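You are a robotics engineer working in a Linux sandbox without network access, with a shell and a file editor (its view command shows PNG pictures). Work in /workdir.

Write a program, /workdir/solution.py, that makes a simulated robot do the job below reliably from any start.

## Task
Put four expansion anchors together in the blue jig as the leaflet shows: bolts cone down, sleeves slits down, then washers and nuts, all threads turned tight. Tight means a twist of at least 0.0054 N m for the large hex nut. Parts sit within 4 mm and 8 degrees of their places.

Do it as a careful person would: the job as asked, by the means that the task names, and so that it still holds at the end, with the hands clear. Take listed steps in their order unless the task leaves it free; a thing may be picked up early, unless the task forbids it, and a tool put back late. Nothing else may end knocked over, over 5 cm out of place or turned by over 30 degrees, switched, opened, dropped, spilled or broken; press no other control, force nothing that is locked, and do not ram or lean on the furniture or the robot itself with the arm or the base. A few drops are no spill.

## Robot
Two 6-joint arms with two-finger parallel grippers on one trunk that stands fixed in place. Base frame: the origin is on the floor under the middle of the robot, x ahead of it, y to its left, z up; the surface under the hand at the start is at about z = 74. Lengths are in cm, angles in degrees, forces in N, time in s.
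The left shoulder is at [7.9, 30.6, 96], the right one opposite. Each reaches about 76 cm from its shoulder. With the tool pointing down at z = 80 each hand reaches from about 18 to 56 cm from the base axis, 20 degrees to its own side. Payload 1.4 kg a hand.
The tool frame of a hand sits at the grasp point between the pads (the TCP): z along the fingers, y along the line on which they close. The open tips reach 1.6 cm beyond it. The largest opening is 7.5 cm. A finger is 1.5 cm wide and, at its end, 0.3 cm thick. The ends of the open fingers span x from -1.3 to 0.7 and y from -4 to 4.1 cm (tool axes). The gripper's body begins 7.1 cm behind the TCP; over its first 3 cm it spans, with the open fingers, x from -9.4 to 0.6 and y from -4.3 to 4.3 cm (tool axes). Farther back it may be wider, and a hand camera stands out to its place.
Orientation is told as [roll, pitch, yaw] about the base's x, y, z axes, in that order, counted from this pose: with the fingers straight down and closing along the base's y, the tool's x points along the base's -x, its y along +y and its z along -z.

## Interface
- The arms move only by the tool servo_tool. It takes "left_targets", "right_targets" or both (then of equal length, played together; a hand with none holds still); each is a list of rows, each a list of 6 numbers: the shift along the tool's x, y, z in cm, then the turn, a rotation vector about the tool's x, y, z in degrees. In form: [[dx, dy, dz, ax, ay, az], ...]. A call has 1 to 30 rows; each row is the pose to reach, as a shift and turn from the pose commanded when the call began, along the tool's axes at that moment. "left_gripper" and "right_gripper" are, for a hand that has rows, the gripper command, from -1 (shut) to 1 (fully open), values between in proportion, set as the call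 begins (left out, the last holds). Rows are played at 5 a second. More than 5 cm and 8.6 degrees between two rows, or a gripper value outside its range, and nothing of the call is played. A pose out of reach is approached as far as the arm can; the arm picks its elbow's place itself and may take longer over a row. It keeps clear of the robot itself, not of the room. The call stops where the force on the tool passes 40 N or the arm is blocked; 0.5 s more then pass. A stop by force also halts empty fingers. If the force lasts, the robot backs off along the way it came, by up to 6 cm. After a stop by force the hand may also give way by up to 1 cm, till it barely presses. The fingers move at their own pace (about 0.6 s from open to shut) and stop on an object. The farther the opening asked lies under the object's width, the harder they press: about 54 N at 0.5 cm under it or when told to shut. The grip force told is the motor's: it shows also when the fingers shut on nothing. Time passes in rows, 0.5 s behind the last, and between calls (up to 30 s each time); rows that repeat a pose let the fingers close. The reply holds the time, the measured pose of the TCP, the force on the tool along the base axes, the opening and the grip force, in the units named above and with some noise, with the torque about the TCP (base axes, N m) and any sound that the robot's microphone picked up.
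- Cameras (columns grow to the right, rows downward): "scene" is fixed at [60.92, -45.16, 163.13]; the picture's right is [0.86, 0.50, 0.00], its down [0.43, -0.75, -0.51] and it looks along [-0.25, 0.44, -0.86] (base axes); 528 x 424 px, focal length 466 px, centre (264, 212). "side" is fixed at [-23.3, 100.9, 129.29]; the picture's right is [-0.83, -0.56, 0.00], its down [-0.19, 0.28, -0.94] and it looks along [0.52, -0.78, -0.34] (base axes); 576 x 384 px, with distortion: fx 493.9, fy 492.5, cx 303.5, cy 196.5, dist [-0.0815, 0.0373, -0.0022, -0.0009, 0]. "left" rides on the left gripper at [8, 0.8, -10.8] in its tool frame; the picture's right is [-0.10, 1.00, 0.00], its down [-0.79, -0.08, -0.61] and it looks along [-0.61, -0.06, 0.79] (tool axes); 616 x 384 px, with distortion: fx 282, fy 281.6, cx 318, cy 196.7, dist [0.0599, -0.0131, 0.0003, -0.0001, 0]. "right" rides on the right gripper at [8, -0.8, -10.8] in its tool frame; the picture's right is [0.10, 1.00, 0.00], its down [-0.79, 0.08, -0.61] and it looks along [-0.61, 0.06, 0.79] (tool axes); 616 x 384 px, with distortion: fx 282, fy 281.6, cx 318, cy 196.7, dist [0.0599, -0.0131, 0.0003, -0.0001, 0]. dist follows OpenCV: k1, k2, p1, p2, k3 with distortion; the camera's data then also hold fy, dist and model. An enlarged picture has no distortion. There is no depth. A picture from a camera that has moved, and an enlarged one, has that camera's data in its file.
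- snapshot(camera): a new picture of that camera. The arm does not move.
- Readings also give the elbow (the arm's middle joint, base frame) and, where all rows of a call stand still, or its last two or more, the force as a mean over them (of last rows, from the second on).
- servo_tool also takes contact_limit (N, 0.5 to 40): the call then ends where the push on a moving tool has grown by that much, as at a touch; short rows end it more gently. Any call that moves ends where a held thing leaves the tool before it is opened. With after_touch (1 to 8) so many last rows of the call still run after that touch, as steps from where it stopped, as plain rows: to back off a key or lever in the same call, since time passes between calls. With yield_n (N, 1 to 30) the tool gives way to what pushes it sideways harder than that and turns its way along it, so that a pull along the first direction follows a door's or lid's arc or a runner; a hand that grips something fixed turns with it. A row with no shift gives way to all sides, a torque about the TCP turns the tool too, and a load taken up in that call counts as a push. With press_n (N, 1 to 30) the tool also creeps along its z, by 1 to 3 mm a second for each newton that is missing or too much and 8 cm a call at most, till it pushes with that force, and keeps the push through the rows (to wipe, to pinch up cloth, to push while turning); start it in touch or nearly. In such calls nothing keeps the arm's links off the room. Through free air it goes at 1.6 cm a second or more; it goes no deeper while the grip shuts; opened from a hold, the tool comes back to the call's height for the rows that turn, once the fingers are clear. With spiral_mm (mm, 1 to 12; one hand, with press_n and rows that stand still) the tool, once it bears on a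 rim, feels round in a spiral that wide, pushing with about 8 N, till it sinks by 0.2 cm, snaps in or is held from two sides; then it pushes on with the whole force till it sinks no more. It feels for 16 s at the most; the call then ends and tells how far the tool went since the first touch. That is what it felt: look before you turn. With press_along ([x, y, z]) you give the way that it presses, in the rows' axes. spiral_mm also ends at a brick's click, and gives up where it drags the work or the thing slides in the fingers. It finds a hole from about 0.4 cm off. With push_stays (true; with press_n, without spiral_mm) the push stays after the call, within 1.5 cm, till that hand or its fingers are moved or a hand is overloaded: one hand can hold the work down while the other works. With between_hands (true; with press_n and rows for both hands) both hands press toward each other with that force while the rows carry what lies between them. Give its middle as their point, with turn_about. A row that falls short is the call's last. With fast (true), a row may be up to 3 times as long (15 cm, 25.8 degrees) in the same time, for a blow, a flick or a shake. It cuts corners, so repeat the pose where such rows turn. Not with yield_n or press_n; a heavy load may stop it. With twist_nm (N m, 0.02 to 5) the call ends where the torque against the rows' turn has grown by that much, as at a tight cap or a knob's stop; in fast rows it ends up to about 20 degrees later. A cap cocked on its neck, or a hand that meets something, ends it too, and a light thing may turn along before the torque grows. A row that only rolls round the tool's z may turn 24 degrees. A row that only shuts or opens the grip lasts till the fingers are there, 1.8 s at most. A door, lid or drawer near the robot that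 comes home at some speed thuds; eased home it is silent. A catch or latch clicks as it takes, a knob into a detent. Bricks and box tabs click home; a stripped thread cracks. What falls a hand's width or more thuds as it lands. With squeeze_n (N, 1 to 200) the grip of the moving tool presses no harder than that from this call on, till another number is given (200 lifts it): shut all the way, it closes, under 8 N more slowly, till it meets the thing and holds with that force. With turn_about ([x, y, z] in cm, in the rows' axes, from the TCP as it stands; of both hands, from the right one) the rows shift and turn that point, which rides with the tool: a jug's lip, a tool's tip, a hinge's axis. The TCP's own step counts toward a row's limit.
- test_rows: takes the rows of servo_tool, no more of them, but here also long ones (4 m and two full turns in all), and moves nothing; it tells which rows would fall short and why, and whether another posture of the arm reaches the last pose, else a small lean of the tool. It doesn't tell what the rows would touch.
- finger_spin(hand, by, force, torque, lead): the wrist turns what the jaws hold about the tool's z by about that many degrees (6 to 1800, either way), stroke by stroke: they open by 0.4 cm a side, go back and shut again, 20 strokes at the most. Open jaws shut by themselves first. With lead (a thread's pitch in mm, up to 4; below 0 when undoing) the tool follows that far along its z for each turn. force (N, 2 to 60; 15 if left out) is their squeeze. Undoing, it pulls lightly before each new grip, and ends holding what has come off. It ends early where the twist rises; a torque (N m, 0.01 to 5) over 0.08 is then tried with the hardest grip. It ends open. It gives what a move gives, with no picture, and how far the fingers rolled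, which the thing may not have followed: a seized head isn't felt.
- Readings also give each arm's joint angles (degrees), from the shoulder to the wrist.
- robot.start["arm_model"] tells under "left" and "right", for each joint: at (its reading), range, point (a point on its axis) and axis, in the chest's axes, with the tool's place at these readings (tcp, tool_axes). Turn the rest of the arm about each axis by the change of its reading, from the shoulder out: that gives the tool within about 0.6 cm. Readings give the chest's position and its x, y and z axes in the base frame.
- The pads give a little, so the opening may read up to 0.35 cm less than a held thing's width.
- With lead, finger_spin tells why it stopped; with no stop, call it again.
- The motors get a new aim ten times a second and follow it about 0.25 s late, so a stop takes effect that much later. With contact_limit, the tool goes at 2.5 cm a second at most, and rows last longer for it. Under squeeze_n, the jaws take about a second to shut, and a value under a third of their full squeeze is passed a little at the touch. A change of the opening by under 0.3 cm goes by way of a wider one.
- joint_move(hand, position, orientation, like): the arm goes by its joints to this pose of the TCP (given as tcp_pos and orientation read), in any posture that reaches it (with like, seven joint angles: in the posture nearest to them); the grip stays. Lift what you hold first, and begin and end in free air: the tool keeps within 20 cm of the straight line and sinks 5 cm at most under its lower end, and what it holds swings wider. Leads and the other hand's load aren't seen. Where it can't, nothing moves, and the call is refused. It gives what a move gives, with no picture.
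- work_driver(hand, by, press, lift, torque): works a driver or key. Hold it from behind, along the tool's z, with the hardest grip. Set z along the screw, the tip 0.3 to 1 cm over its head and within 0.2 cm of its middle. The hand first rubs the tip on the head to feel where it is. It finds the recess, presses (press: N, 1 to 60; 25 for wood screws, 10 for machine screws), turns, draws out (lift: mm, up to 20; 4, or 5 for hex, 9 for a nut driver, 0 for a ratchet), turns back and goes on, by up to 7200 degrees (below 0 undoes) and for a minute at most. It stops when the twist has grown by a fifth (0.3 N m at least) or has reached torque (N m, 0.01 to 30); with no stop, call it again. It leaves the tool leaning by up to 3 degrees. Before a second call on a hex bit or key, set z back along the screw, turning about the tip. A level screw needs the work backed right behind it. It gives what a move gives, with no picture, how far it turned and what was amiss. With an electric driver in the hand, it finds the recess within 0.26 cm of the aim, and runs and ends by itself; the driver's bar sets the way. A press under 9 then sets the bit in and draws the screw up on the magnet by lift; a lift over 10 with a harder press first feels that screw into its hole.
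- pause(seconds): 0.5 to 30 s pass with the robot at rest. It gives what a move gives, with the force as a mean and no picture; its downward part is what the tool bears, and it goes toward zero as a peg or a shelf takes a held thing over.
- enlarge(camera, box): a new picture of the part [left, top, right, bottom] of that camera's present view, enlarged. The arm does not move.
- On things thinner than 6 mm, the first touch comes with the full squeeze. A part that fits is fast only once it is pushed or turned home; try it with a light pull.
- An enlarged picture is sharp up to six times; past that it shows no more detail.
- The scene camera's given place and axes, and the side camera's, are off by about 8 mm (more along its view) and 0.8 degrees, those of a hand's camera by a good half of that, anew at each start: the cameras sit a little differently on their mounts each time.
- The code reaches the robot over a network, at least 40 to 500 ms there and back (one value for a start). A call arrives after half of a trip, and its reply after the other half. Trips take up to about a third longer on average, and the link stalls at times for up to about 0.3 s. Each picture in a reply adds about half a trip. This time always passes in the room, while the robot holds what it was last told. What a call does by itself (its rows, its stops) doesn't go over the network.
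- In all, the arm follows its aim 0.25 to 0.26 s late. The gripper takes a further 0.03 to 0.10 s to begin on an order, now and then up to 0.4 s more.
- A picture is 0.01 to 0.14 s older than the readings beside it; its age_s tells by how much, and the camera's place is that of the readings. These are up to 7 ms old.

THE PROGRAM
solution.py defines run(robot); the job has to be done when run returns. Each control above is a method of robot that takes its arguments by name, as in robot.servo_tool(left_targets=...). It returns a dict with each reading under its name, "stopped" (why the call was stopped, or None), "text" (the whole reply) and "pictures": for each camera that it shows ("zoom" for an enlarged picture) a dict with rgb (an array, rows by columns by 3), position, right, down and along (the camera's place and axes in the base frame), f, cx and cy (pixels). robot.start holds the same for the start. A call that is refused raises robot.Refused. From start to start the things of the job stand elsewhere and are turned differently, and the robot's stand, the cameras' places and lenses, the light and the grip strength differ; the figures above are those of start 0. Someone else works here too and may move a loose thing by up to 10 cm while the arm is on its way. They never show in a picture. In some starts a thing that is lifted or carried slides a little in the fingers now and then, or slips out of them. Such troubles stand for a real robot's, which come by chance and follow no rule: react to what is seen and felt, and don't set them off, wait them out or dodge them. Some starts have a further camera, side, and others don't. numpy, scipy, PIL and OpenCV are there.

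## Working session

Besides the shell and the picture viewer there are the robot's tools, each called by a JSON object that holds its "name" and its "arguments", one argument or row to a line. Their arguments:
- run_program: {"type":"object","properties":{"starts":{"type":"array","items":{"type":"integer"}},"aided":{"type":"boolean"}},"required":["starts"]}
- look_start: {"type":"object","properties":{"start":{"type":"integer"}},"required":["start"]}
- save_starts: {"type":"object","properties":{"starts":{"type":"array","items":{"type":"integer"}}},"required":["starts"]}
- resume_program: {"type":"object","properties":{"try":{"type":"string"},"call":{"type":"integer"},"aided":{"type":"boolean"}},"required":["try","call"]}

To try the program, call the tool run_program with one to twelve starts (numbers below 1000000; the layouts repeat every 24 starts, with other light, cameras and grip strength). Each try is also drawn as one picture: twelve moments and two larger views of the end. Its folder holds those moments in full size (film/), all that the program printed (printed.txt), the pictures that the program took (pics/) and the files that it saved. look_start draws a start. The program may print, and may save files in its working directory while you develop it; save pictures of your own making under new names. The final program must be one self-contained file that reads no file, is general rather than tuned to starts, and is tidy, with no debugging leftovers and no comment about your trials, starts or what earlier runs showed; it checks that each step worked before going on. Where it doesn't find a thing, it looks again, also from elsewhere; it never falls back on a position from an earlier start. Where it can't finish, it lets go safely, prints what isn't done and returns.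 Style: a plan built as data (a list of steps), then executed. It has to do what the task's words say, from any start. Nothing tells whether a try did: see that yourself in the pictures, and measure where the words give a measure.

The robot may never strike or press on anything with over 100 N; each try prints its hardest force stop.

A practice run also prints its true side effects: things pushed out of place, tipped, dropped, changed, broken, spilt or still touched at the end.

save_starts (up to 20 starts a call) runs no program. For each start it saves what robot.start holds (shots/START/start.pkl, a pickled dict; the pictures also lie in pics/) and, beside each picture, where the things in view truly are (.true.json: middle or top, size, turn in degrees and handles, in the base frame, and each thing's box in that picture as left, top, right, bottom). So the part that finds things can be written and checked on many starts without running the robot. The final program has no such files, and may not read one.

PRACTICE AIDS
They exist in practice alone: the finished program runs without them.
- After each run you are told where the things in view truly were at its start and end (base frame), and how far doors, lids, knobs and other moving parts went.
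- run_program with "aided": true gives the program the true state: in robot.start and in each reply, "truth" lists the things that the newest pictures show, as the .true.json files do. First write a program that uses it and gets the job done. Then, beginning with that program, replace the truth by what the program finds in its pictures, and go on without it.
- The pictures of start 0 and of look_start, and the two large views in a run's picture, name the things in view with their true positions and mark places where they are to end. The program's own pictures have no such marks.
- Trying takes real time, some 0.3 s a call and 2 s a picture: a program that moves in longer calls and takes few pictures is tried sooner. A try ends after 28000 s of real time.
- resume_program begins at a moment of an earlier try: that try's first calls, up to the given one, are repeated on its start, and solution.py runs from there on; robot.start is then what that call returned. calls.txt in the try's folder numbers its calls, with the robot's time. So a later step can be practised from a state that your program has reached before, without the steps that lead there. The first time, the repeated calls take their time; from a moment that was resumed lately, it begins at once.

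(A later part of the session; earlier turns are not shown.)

View /workdir/dev/m.png

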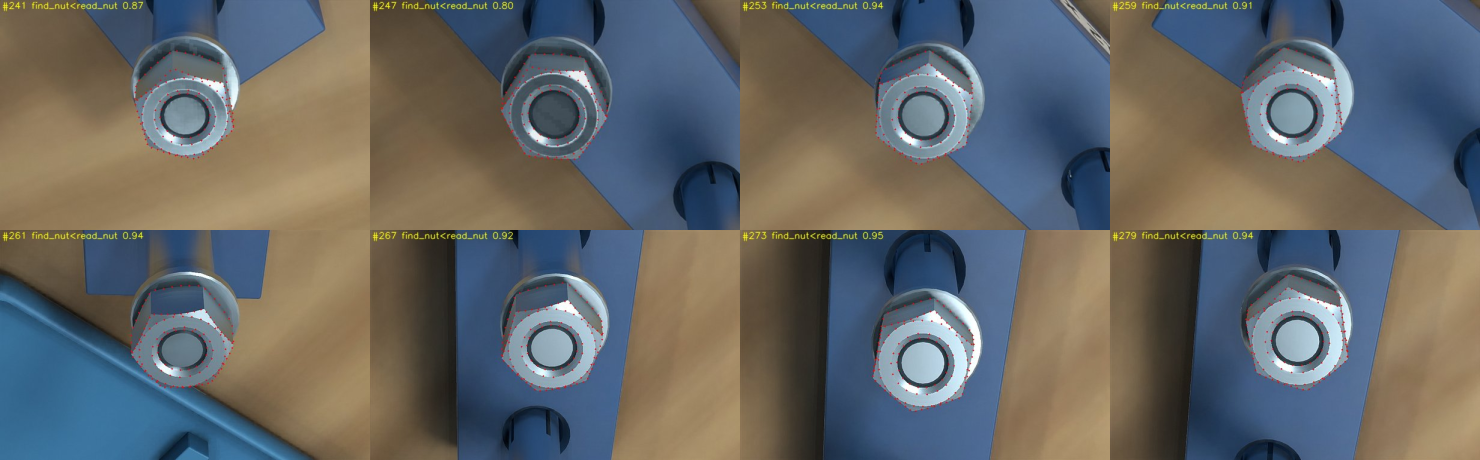

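{"name": "run_program", "arguments": {
  "starts": [42,43]
}}

```text
start 42: the program ran to its end; ended at 1449 s after 707 calls; force stops 0; side effects: none; picture: runs/035_start42/film.png
truly, at the start (base frame, cm): blue anchor jig middle [33.7, 15.9, 75.7], turned -114.0 degrees; large cone bolt middle [39.5, 41.4, 76.0], turned 2.0 degrees; long slit sleeve middle [50.5, -6.0, 77.7], turned -90.0 degrees; large washer middle [44.5, -6.0, 75.4], turned -90.0 degrees; large cone bolt middle [44.1, 41.6, 76.0], turned -178.0 degrees; long slit sleeve middle [50.5, -10.6, 77.7], turned -70.0 degrees; large washer middle [44.5, -10.6, 75.4], turned -90.0 degrees; large cone bolt middle [48.3, 41.8, 76.0], turned 2.0 degrees; long slit sleeve middle [50.5, -15.2, 77.7], turned -50.0 degrees; large washer middle [44.5, -15.2, 75.4], turned -90.0 degrees; large cone bolt middle [52.7, 42.0, 76.0], turned 2.0 degrees; long slit sleeve middle [50.5, -19.8, 77.7], turned -30.0 degrees; large washer middle [44.5, -19.8, 75.4], turned -90.0 degrees; large hex nut middle [57.4, -20.7, 74.5], turned 22.0 degrees; large hex nut middle [40.5, 0.5, 74.5], turned 90.0 degrees; large hex nut middle [28.5, -8.6, 74.5], turned -106.0 degrees
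truly, at the end (base frame, cm): blue anchor jig middle [32.5, 16.1, 75.7], turned -115.0 degrees; large cone bolt middle [28.3, 7.1, 79.3], turned 53.0 degrees; long slit sleeve middle [36.6, 25.2, 79.3], turned 59.0 degrees; large washer middle [36.7, 25.1, 82.7], turned 152.0 degrees; large cone bolt middle [31.1, 13.1, 79.3], turned 143.0 degrees; long slit sleeve middle [33.9, 19.2, 79.3], turned 115.0 degrees; large washer middle [33.9, 19.1, 82.7], turned 177.0 degrees; large cone bolt middle [33.9, 19.2, 79.3], turned 70.0 degrees; long slit sleeve middle [31.1, 13.1, 79.3], turned -110.0 degrees; large washer middle [31.2, 13.1, 82.7], turned -102.0 degrees; large cone bolt middle [36.6, 25.2, 79.3], turned 20.0 degrees; long slit sleeve middle [28.4, 7.2, 79.3], turned -156.0 degrees; large washer middle [28.3, 7.2, 82.7], turned 102.0 degrees; large hex nut middle [31.1, 13.1, 83.4], turned -9.0 degrees; large hex nut middle [33.9, 19.2, 83.4], turned -46.0 degrees; large hex nut middle [28.3, 7.1, 83.4], turned 162.0 degrees
fit washer 2: the washer does not sit in its place
All four anchors are together and tight.
calls 707 sim 1449 real 2907 cpu 202

start 43: the program ran to its end; ended at 1614 s after 693 calls; force stops 0; side effects: none; picture: runs/035_start43/film.png
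truly, at the start (base frame, cm): blue anchor jig middle [40.2, 17.8, 75.7], turned -169.0 degrees; large cone bolt middle [44.6, 37.2, 76.0], turned 2.0 degrees; long slit sleeve middle [56.8, -11.1, 77.7], turned -90.0 degrees; large washer middle [50.8, -11.1, 75.4], turned -90.0 degrees; large cone bolt middle [49.2, 37.3, 76.0], turned -178.0 degrees; long slit sleeve middle [56.8, -15.7, 77.7], turned -70.0 degrees; large washer middle [50.8, -15.7, 75.4], turned -90.0 degrees; large cone bolt middle [53.4, 37.5, 76.0], turned 2.0 degrees; long slit sleeve middle [56.8, -20.3, 77.7], turned -50.0 degrees; large washer middle [50.8, -20.3, 75.4], turned -90.0 degrees; large cone bolt middle [57.8, 37.7, 76.0], turned 2.0 degrees; long slit sleeve middle [56.8, -24.9, 77.7], turned -30.0 degrees; large washer middle [50.8, -24.9, 75.4], turned -90.0 degrees; large hex nut middle [29.4, -9.6, 74.5], turned -56.0 degrees; large hex nut middle [54.9, 6.6, 74.5], turned -154.0 degrees; large hex nut middle [47.5, -1.6, 74.5], turned 102.0 degrees
truly, at the end (base frame, cm): blue anchor jig middle [39.8, 18.4, 75.7], turned -169.0 degrees; large cone bolt middle [49.5, 20.3, 79.3], turned -51.0 degrees; long slit sleeve middle [30.1, 16.4, 79.3], turned -106.0 degrees; large washer middle [30.1, 16.4, 82.7], turned -75.0 degrees; large cone bolt middle [43.1, 19.0, 79.3], turned -48.0 degrees; long slit sleeve middle [36.5, 17.8, 79.3], turned -131.0 degrees; large washer middle [36.4, 17.8, 82.7], turned -92.0 degrees; large cone bolt middle [36.5, 17.8, 79.3], turned 166.0 degrees; long slit sleeve middle [43.0, 19.1, 79.3], turned -113.0 degrees; large washer middle [43.0, 19.1, 82.7], turned -94.0 degrees; large cone bolt middle [30.0, 16.4, 79.3], turned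 178.0 degrees; long slit sleeve middle [49.5, 20.4, 79.3], turned -90.0 degrees; large washer middle [49.4, 20.4, 82.7], turned 76.0 degrees; large hex nut middle [49.5, 20.3, 83.4], turned -138.0 degrees; large hex nut middle [30.0, 16.4, 83.4], turned 153.0 degrees; large hex nut middle [43.1, 19.0, 83.4], turned 52.0 degrees
All four anchors are together and tight.
calls 693 sim 1614 real 2994 cpu 187
```

```bash
cd /workdir && python3 dev/chk.py 035_start42 035_start43; awk '/step 12 /,/step 13 /' runs/035_start42/log.txt | cut -c1-200 | head -90
```

```text
035_start42 misses: [('360', 'seated'), ('384', 'slide_on')] set_down 1
 low []
 tip ['0.26', '0.08', '0.08', '0.26', '0.08', '0.08', '0.88', '0.08', '0.08', '0.78', '0.08', '0.10', '0.10', '0.10', '0.10', '0.10']
 felt [('351', 'shift [-0.14 -0.   -0.33] turn [-0.05  0.23  0.  ] at'), ('379', 'shift [-0.1   0.   -0.32] turn [-0.23 -0.01 -0.  ] at')]
035_start43 misses: [] set_down 1
 low []
 tip ['0.26', '0.08', '0.08', '0.26', '0.10', '0.08', '0.26', '0.10', '0.08', '0.24', '0.08', '0.08', '0.08', '0.10', '0.08', '0.08']
 felt []
 338   604s ===== step 12 ('fit', 'washer', 2) real 992 cpu 120
 338   604s pick washer@[ 44.55 -11.39  75.38] 2
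 338   604s  choose -> grasp(right [ 44.46 -11.71  76.52]h75l-0 gap 4.0 cost 0.4)
 338   604s  fly right [ 44.46 -11.71  81.1 ]h75l-0 4.00
 340   610s  fit#126 best_fit<examine 0.94 n77 at [ 44.45 -11.3   75.13] yaw 1 tilt 0.0 s0.51
 340   610s  fit#127 best_fit<examine 0.86 n150 at [ 44.45 -11.28  75.14] yaw 1 tilt 0.1 s0.50
 340   610s  choose -> grasp(right [ 44.36 -11.61  76.4 ]h75l-0 gap 4.0 cost 0.1)
 341   614s  . line<descend 5 to [ 44.36 -11.61  78.98] off [0.08 0.05 0.27] 0.4deg F [ 1.2  0.6 -0.8] g4.00  
 342   615s  . line<descend 3 to [ 44.36 -11.61  77.88] off [ 0.07 -0.07  0.12] 0.3deg F [-0.8 -0.7  0.3] g4.00  
 343   615s  fit#128 best_fit<examine 0.95 n77 at [ 44.46 -11.26  75.09] yaw 1 tilt 0.0 s0.58
 343   615s  fit#129 best_fit<examine 0.93 n150 at [ 44.46 -11.27  75.14] yaw 1 tilt 0.1 s0.55
 344   617s  . line<descend 3 to [ 44.38 -11.58  77.24] off [0.08 0.08 0.13] 0.4deg F [ 0.8  0.7 -0.3] g4.00  
 345   618s  . line<descend 2 to [ 44.38 -11.58  76.81] off [-0.01  0.02  0.02] 0.4deg F [-0.2 -0.5  0.5] g4.00  
 346   619s  . line<descend 2 to [ 44.38 -11.58  76.36] off [-0.01  0.01 -0.  ] 0.3deg F [ 1.2 -0.2  0.2] g4.00  
 347   621s  grip 0.0 -> 2.29 at [ 44.24 -11.61  76.06] lag [-0.13 -0.07 -0.29]
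 348   622s  . line<take_up 4 to [ 44.38 -11.58  79.36] off [-0.28 -0.1  -0.78] 0.4deg F [ 1.   0.8 -0.3] g2.29  
 348   622s put right 2
 348   622s  fly right [29.25  1.52 88.07]h149l-0 None
 350   626s  fit#130 refit<see 0.99 n113 at [29.7  -1.97 77.28] yaw 92 tilt 0.4 s0.44
 351   626s  fit#131 held_fit<feel 0.85 n59 at [28.86  1.65 87.03] yaw 75 tilt 0.6 s0.42
 351   626s  fit#132 held_fit<feel 0.90 n125 at [28.89  1.64 87.12] yaw 75 tilt 0.6 s0.46
 351   626s  felt True shift [-0.14 -0.   -0.33] turn [-0.05  0.23  0.  ] at [-0.45 -0.    0.93]
 352   626s  fit#133 bolt_end<aim 0.88 n60 at [29.6   1.15 74.8 ] yaw 92 tilt 0.0 s0.41
 352   626s  aim -> ([29.99  0.92 84.73]h149l0, [29.7  -1.97 77.4 ]h-88l-0)
 353   629s  . line<descend 4 to [29.99  0.92 86.53] off [0.02 0.08 0.28] 0.1deg F [-0.5 -0.7 -0.1] g2.29  
 354   630s  . line<descend 3 to [29.99  0.92 85.78] off [0.03 0.08 0.03] 0.1deg F [0.3 0.4 1.1] g2.29  
 355   631s  . line<descend 3 to [29.99  0.92 85.03] off [-0.04  0.03  0.12] 0.1deg F [ 0.5 -0.2  0.9] g2.29  
 356   633s  . line<lower 4 to [29.99  0.92 84.03] off [-0.04 -0.01 -0.03] 0.1deg F [ 1.8  1.7 -0.7] g2.29  
 356   633s  lower -> 0.73
 357   634s  . line<lower 3 to [29.99  0.92 83.38] off [-0.02  0.06  0.14] 0.2deg F [-0.1  0.   0.9] g2.29  
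 357   634s  lower -> 1.21
 357   634s  slide_on -> True
 357   634s  release right
 358   636s   grip 3.8 -> 3.80 at [29.96  0.98 83.51] lag [-0.01 -0.1  -0.24]
 359   637s   . line<release 4 to [29.96  0.98 86.95] off [ 0.   -0.11 -0.45] 0.3deg F [0.6 0.2 0. ] g3.80  
 360   637s  fit#134 bolt_end<seated 0.96 n56 at [29.59  1.11 74.8 ] yaw 92 tilt 0.0 s0.45
 360   637s  fit#135 presence<seated 0.51 n47 at [29.54  1.15 82.58] yaw -0 tilt 0.0 s0.41
 360   637s  fit#136 presence<seated 0.54 n81 at [29.51  1.16 82.57] yaw 0 tilt 0.0 s0.38
 360   637s  seated -> False
 360   637s PRINT fit washer 2: the washer does not sit in its place
 361   639s grip 4.8 -> 4.79 at [29.91  0.78 86.51] lag [-0.01 -0.1  -0.24]
 362   640s . line<recover 2 to [29.91  0.78 88.  ] off [-0.06 -0.11 -0.36] 0.3deg F [-0.7 -1.2 -1. ] g4.79  
 362   640s fly right [29.    0.53 92.15]h53l-0 0.40
 365   645s fit#137 refit<see 0.80 n97 at [29.9  -2.07 77.13] yaw 92 tilt 0.4 s0.38
 366   645s fit#138 bolt_end<seated 0.95 n60 at [29.81  1.06 74.8 ] yaw 92 tilt 0.0 s0.59
 366   645s fit#139 presence<seated 0.55 n56 at [29.73  1.12 82.58] yaw -0 tilt 0.0 s0.45
 366   645s fit#140 presence<seated 0.76 n101 at [29.75  1.08 82.57] yaw -0 tilt 0.0 s0.48
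 366   645s seated -> True
 366   645s shows -> True
 366   645s hunt washer [29.6   1.32 77.4 ] (0, 70)
 366   645s ===== step 13 ('fit', 'washer', 3) real 1071 cpu 129
```

View /workdir/dev/m.png

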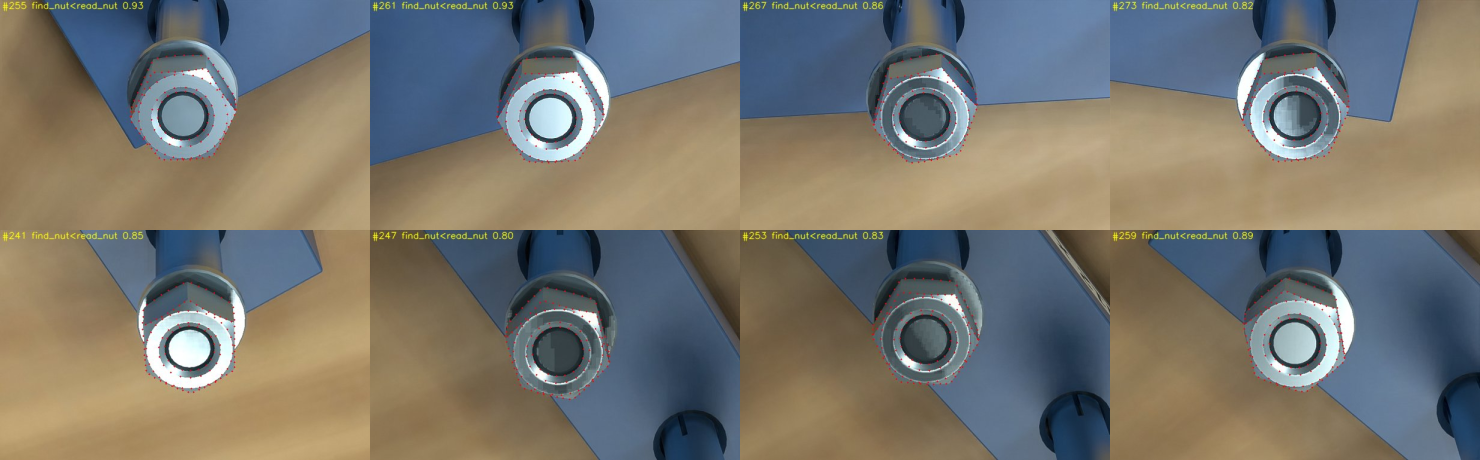

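```bash
cd /workdir && for r in 035_start42 035_start43 034_start41 034_start88 033_start38 033_start39; do echo "== $r"; grep -c "wrench -> True" runs/$r/log.txt; grep -c "wrench -> False" runs/$r/log.txt;  grep -i "twist\|crack\|thud" runs/$r/log.txt | cut -c1-190; done; awk '/step 15 /,/step 16 /' runs/035_start43/log.txt | grep -v "fit#" | cut -c1-220 | tail -22; ls runs/035_start43; cat runs/035_start43/printed.txt
```

```text
== 035_start42
4
0
== 035_start43
4
0
== 034_start41
4
0
== 034_start88
4
0
== 033_start38
4
0
== 033_start39
4
0
 417   896s  . spin<tighten 13 to [ 34.51 -12.37  85.03] off [ 0.04 -0.07 -0.06] 0.2deg F [-0.4  0.4 -1. ] g3.83 Tz0.02 
 418   900s  . spin<tighten 14 to [ 34.24 -11.95  85.03] off [-0.17  0.16 -0.12] 0.5deg F [-0.1  0.2 -0.2] g1.84 Tz0.05 
 419   904s  . spin<tighten 13 to [ 34.51 -12.37  85.03] off [-0.04 -0.1  -0.09] 0.4deg F [-0.2  0.1 -0.5] g3.83 Tz0.01 
 420   909s  . spin<tighten 14 to [ 34.24 -11.95  85.03] off [-0.08  0.26 -0.05] 0.7deg F [ 0.5  0.  -0.6] g1.82 Tz-0.01 
 421   913s  . spin<tighten 13 to [ 34.51 -12.37  85.03] off [-0.06 -0.05 -0.04] 0.5deg F [1.2 0.6 0. ] g3.80 Tz-0.02 
 422   915s  . line<tighten 4 to [ 34.45 -12.43  87.99] off [-0.12 -0.08 -0.18] 0.5deg F [-0.7 -0.4 -0.9] g3.80  
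 423   915s  tip_depth -> 0.08
 424   919s  . line<descend 9 to [ 34.18 -12.29  87.09] off [-0.13  0.08  0.16] 0.4deg F [-0.1 -0.5 -0.5] g3.80  
 425   920s  . line<descend 3 to [ 34.18 -12.29  85.89] off [-0.05  0.08  0.23] 0.5deg F [0.1 0.2 0.4] g3.80  
 426   922s  . line<descend 3 to [ 34.18 -12.29  85.09] off [0.02 0.04 0.1 ] 0.5deg F [ 0.6  0.3 -0.3] g3.80  
 427   926s  . spin<tighten 11 to [ 34.16 -11.85  85.09] off [-0.03 -0.03  0.06] 0.3deg F [0.4 0.2 1.2] g1.80 Tz0.04 
 428   930s  . spin<tighten 13 to [ 34.43 -12.27  85.09] off [-0.02 -0.01 -0.07] 0.4deg F [0.8 0.  0. ] g3.77 Tz0.01 
 429   932s  grip 0.0 -> 1.81 at [ 34.38 -12.31  85.06] lag [0. 0. 0.]
 430   934s  . line<wrench 7 to [ 34.43 -12.27  82.59] off [-0.08 -0.07  2.35] 0.8deg F [-1.3  1.6 13.4] g1.81 Tz0.01 
 431   935s  [servo_tool] stopped in row 2 (right hand): the torque grew by the amount asked; the commanded pose is now the measured one stopped in row 2 (right hand): the torque grew by the amount asked; the commanded p
 431   935s  . wrench<tighten 10 to [ 34.18 -12.28  82.59] off [ 0.15 -0.14  2.48] 59.0deg F [0.1 1.2 2.2] g1.81 Tz-0.04 STOPPED
 432   941s  . wrench<tighten 18 to [ 34.07 -11.95  85.09] off [-0.12  0.05 -0.06] 0.6deg F [-0.6  0.   0. ] g1.81 Tz0.00 
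 433   943s  grip 3.8 -> 3.81 at [ 33.98 -11.92  85.03] lag [0. 0. 0.]
 433   943s  wrench -> True
 434   945s  . line<tighten 4 to [ 33.98 -11.92  88.03] off [-0.04 -0.   -0.35] 0.5deg F [0.  0.2 0.3] g3.81  
 435   945s  tip_depth -> 0.08
 435   945s ===== step 16 ('fit', 'nut', 1) real 1591 cpu 137
calls.txt
ck00.pkl
ck01.pkl
ck02.pkl
ck03.pkl
ck04.pkl
ck05.pkl
ck06.pkl
ck07.pkl
ck08.pkl
ck09.pkl
ck10.pkl
ck11.pkl
ck12.pkl
ck13.pkl
ck14.pkl
ck15.pkl
ck16.pkl
ck17.pkl
ck18.pkl
ck19.pkl
ck20.pkl
ck21.pkl
ck22.pkl
ck23.pkl
ck99.pkl
film
film.png
fits
log.txt
pics
printed.txt
solution.py
All four anchors are together and tight.
calls 693 sim 1614 real 2994 cpu 187
```

```bash
cd /workdir && cat dev/src/[a-w]_*.py > solution.py && python3 -m py_compile solution.py && cp solution.py dev/final_v1.py && wc -l solution.py && grep -n "open(\|pickle\|imwrite\|truth\|print(" solution.py; grep -n -i "trial\|start [0-9]\|earlier run\|debug" solution.py; head -12 solution.py; tail -5 solution.py
```

```text
2323 solution.py
2315:            print(f"{describe(step)}: {trouble}")
2323:    print("Not done: " + ", ".join(map(describe, undone)) if undone else "All four anchors are together and tight.")
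"""Puts four expansion anchors together in the blue jig.

The hands' cameras first calibrate the soft arms and find the things on the table. The jig is slid
to where both hands reach it. Bolts, sleeves, washers and nuts then go in, each lined up by sight
and looked at afterwards; the nuts are turned tight, and the jig is slid back. PLAN, at the end of
the file, lists the steps.
"""

import contextlib
import copy
import functools
import itertools
def run(robot):
    job = Fitter(robot)
    undone = list(itertools.dropwhile(functools.partial(attempt, job), PLAN))
    attempt(job, ("withdraw",))
    print("Not done: " + ", ".join(map(describe, undone)) if undone else "All four anchors are together and tight.")
```

{"name": "run_program", "arguments": {
  "starts": [44,46]
}}

```text
start 44: the program ran to its end; ended at 1579 s after 708 calls; force stops 0; side effects: none; picture: runs/036_start44/film.png
truly, at the start (base frame, cm): blue anchor jig middle [40.6, 6.5, 75.7], turned -16.0 degrees; large cone bolt middle [38.8, 37.7, 76.0], turned 0.0 degrees; long slit sleeve middle [51.8, -11.1, 77.7], turned -90.0 degrees; large washer middle [45.8, -11.1, 75.4], turned -90.0 degrees; large cone bolt middle [43.3, 37.7, 76.0], turned 180.0 degrees; long slit sleeve middle [51.8, -15.7, 77.7], turned -70.0 degrees; large washer middle [45.8, -15.7, 75.4], turned -90.0 degrees; large cone bolt middle [47.6, 37.7, 76.0], turned 0.0 degrees; long slit sleeve middle [51.8, -20.3, 77.7], turned -50.0 degrees; large washer middle [45.8, -20.3, 75.4], turned -90.0 degrees; large cone bolt middle [52.0, 37.6, 76.0], turned 0.0 degrees; long slit sleeve middle [51.8, -24.9, 77.7], turned -30.0 degrees; large washer middle [45.8, -24.9, 75.4], turned -90.0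 degrees; large hex nut middle [43.9, 20.3, 74.5], turned -135.0 degrees; large hex nut middle [29.8, -25.7, 74.5], turned 150.0 degrees; large hex nut middle [47.3, -2.6, 74.5], turned -149.0 degrees
truly, at the end (base frame, cm): blue anchor jig middle [40.0, 5.9, 75.7], turned -19.0 degrees; large cone bolt middle [30.6, 9.1, 79.3], turned 114.0 degrees; long slit sleeve middle [30.6, 9.1, 79.2], turned 148.0 degrees; large washer middle [30.6, 9.1, 82.7], turned -118.0 degrees; large cone bolt middle [36.9, 6.9, 79.3], turned 144.0 degrees; long slit sleeve middle [36.9, 6.9, 79.3], turned -135.0 degrees; large washer middle [36.9, 6.9, 82.7], turned -76.0 degrees; large cone bolt middle [43.2, 4.9, 79.3], turned 99.0 degrees; long slit sleeve middle [43.2, 4.9, 79.3], turned -171.0 degrees; large washer middle [43.2, 4.9, 82.7], turned -151.0 degrees; large cone bolt middle [49.4, 2.7, 79.3], turned 156.0 degrees; long slit sleeve middle [49.4, 2.8, 79.3], turned -36.0 degrees; large washer middle [49.3, 2.8, 82.7], turned 89.0 degrees; large hex nut middle [36.9, 6.9, 83.4], turned 111.0 degrees; large hex nut middle [43.2, 4.9, 83.4], turned 91.0 degrees; large hex nut middle [30.6, 9.0, 83.4], turned 58.0 degrees
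fit nut 2: the nut did not show when the hand came near
fit nut 3: the nut is no longer where it was
All four anchors are together and tight.

start 46: the program ran to its end; ended at 1579 s after 744 calls; force stops 0; side effects: none; picture: runs/036_start46/film.png
truly, at the start (base frame, cm): blue anchor jig middle [38.8, 27.7, 75.7], turned 103.0 degrees; large cone bolt middle [34.5, 55.8, 76.0], turned -1.0 degrees; long slit sleeve middle [46.2, 4.1, 77.7], turned -88.0 degrees; large washer middle [40.2, 3.8, 75.4], turned -88.0 degrees; large cone bolt middle [39.0, 55.7, 76.0], turned 179.0 degrees; long slit sleeve middle [46.4, -0.5, 77.7], turned -68.0 degrees; large washer middle [40.4, -0.7, 75.4], turned -88.0 degrees; large cone bolt middle [43.3, 55.7, 76.0], turned -1.0 degrees; long slit sleeve middle [46.5, -5.1, 77.7], turned -48.0 degrees; large washer middle [40.5, -5.3, 75.4], turned -88.0 degrees; large cone bolt middle [47.7, 55.6, 76.0], turned -1.0 degrees; long slit sleeve middle [46.7, -9.7, 77.7], turned -28.0 degrees; large washer middle [40.7, -9.9, 75.4], turned -88.0 degrees; large hex nut middle [48.4, 31.8, 74.5], turned 50.0 degrees; large hex nut middle [24.2, -9.1, 74.5], turned 64.0 degrees; large hex nut middle [26.2, 19.9, 74.5], turned -110.0 degrees
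truly, at the end (base frame, cm): blue anchor jig middle [35.7, 26.7, 75.7], turned 103.0 degrees; large cone bolt middle [33.4, 36.4, 79.3], turned 82.0 degrees; long slit sleeve middle [33.4, 36.4, 79.3], turned 7.0 degrees; large washer middle [33.5, 36.4, 82.7], turned 86.0 degrees; large cone bolt middle [34.9, 29.9, 79.3], turned 22.0 degrees; long slit sleeve middle [34.9, 29.9, 79.3], turned -144.0 degrees; large washer middle [35.0, 30.0, 82.7], turned 107.0 degrees; large cone bolt middle [36.4, 23.5, 79.3], turned 97.0 degrees; long slit sleeve middle [36.4, 23.5, 79.3], turned -147.0 degrees; large washer middle [36.5, 23.5, 82.7], turned 144.0 degrees; large cone bolt middle [37.9, 17.1, 79.3], turned 90.0 degrees; long slit sleeve middle [38.0, 17.1, 79.3], turned -54.0 degrees; large washer middle [38.0, 17.1, 82.7], turned 139.0 degrees; large hex nut middle [33.4, 36.4, 83.4], turned 176.0 degrees; large hex nut middle [37.9, 17.1, 83.4], turned -28.0 degrees; large hex nut middle [34.9, 29.9, 83.4], turned 108.0 degrees
return jig: the jig did not come along
All four anchors are together and tight.
```

```bash
cd /workdir && cmp solution.py dev/final_v1.py && for r in 036_start44 036_start46; do ls runs/$r/pics | tail -14 | tr '\n' ' '; echo; tail -22 runs/$r/calls.txt | cut -c1-140; done
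```

```text
757_zoom.json 757_zoom.png 759_left.json 759_left.png 760_left.json 760_left.png 761_zoom.json 761_zoom.png 763_left.json 763_left.png 764_left.json 764_left.png 765_zoom.json 765_zoom.png 
687 1550.4 s servo_tool
688 1553.0 s servo_tool
689 1555.2 s servo_tool
690 1557.6 s servo_tool
691 1557.8 s snapshot
692 1560.8 s servo_tool
693 1561.0 s snapshot
694 1561.4 s snapshot
695 1561.8 s enlarge
696 1564.9 s servo_tool
697 1565.1 s snapshot
698 1565.5 s snapshot
699 1566.0 s enlarge
700 1569.0 s servo_tool
701 1569.3 s snapshot
702 1569.7 s snapshot
703 1570.1 s enlarge
704 1573.2 s servo_tool
705 1573.4 s snapshot
706 1573.8 s snapshot
707 1574.3 s enlarge
708 1579.3 s servo_tool
794_zoom.json 794_zoom.png 796_left.json 796_left.png 797_left.json 797_left.png 798_zoom.json 798_zoom.png 800_left.json 800_left.png 801_left.json 801_left.png 802_zoom.json 802_zoom.png 
723 1554.7 s servo_tool
724 1556.3 s servo_tool
725 1558.7 s servo_tool
726 1558.8 s snapshot
727 1560.5 s servo_tool
728 1564.0 s servo_tool
729 1564.1 s snapshot
730 1564.4 s snapshot
731 1564.7 s enlarge
732 1567.6 s servo_tool
733 1567.8 s snapshot
734 1568.0 s snapshot
735 1568.5 s enlarge
736 1571.4 s servo_tool
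737 1571.6 s snapshot
738 1571.8 s snapshot
739 1572.2 s enlarge
740 1575.3 s servo_tool
741 1575.5 s snapshot
742 1575.8 s snapshot
743 1576.1 s enlarge
744 1579.2 s servo_tool
```

View /workdir/runs/036_start46/film.png

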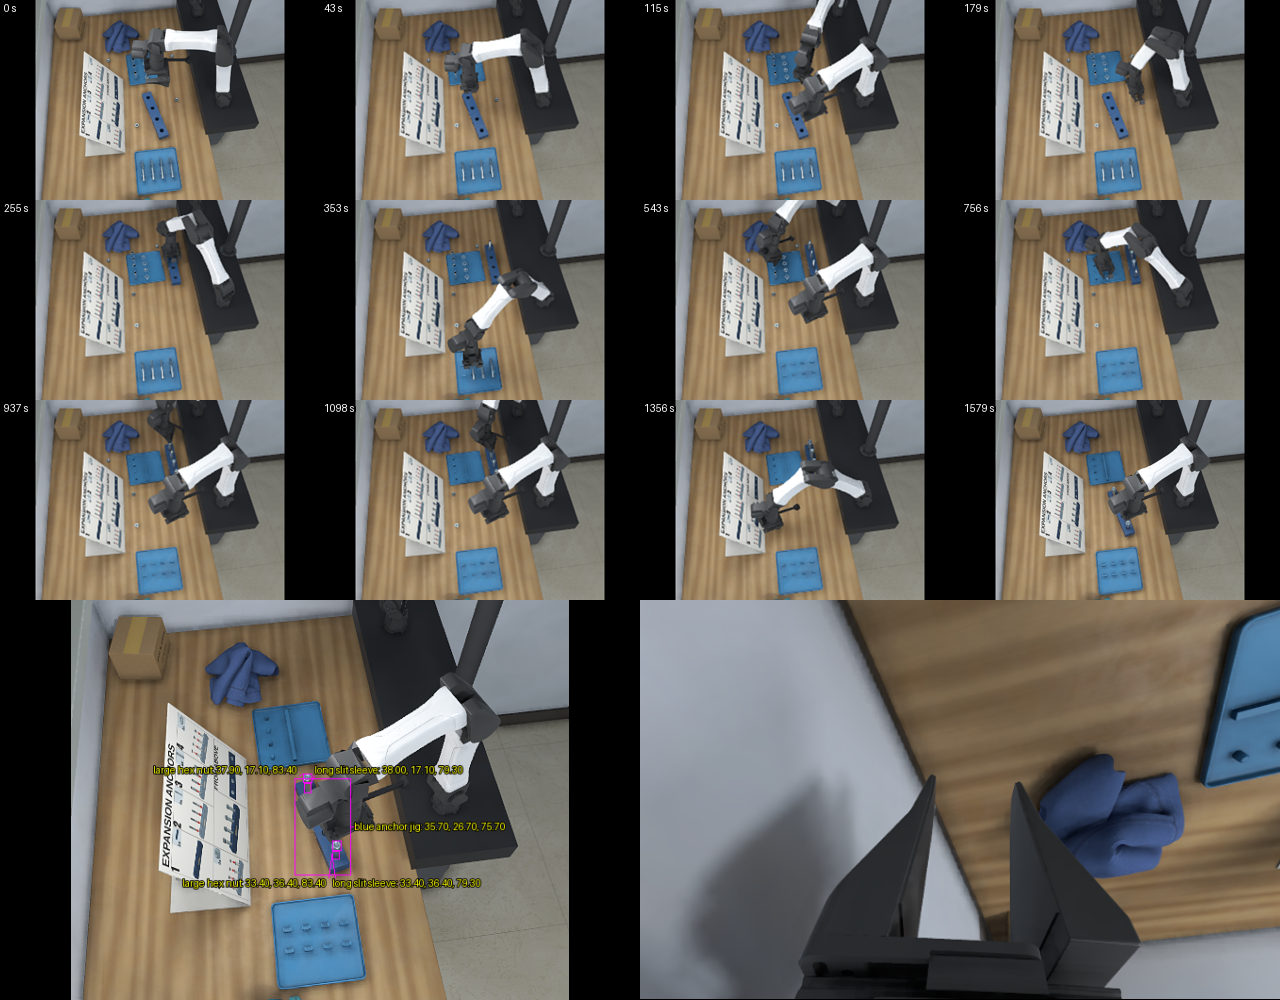

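```bash
cd /workdir && cat > dev/last4.py <<'E'
import sys,glob,cv2,numpy as np
rows=[]
for r in sys.argv[1:]:
    fs=sorted(glob.glob(f'runs/{r}/pics/*_zoom.png'),key=lambda f:int(f.split('/')[-1].split('_')[0]))[-4:]
    rows.append(np.hstack([cv2.resize(cv2.imread(f),(370,230),interpolation=cv2.INTER_AREA) for f in fs]))
cv2.imwrite('dev/m.png',np.vstack(rows))
E
python3 dev/last4.py 036_start44 036_start46
```

```text
(no output)
```

View /workdir/dev/m.png

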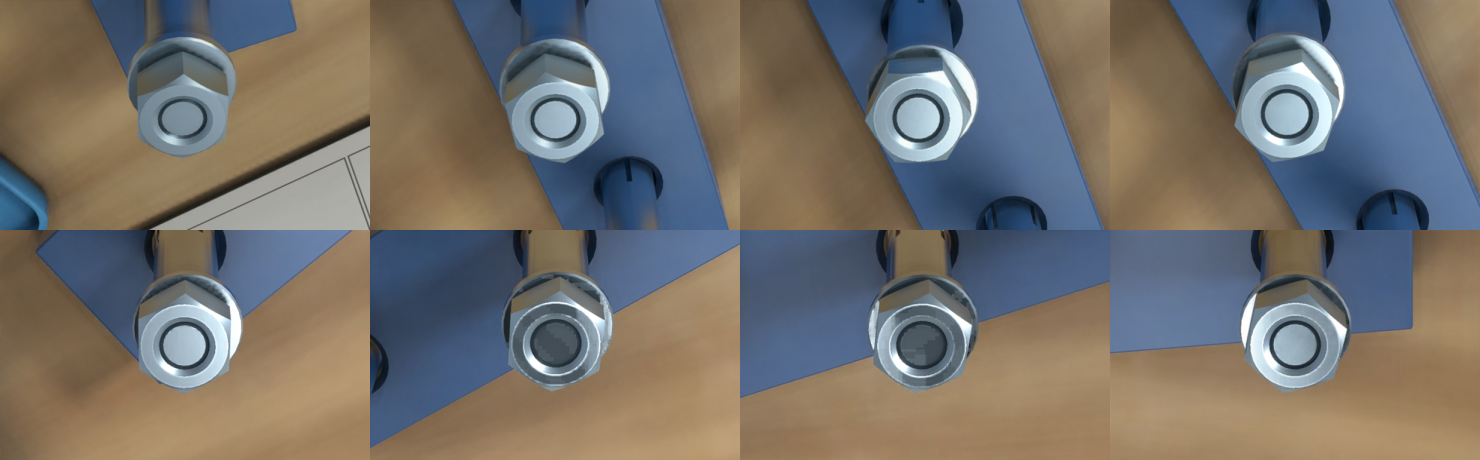

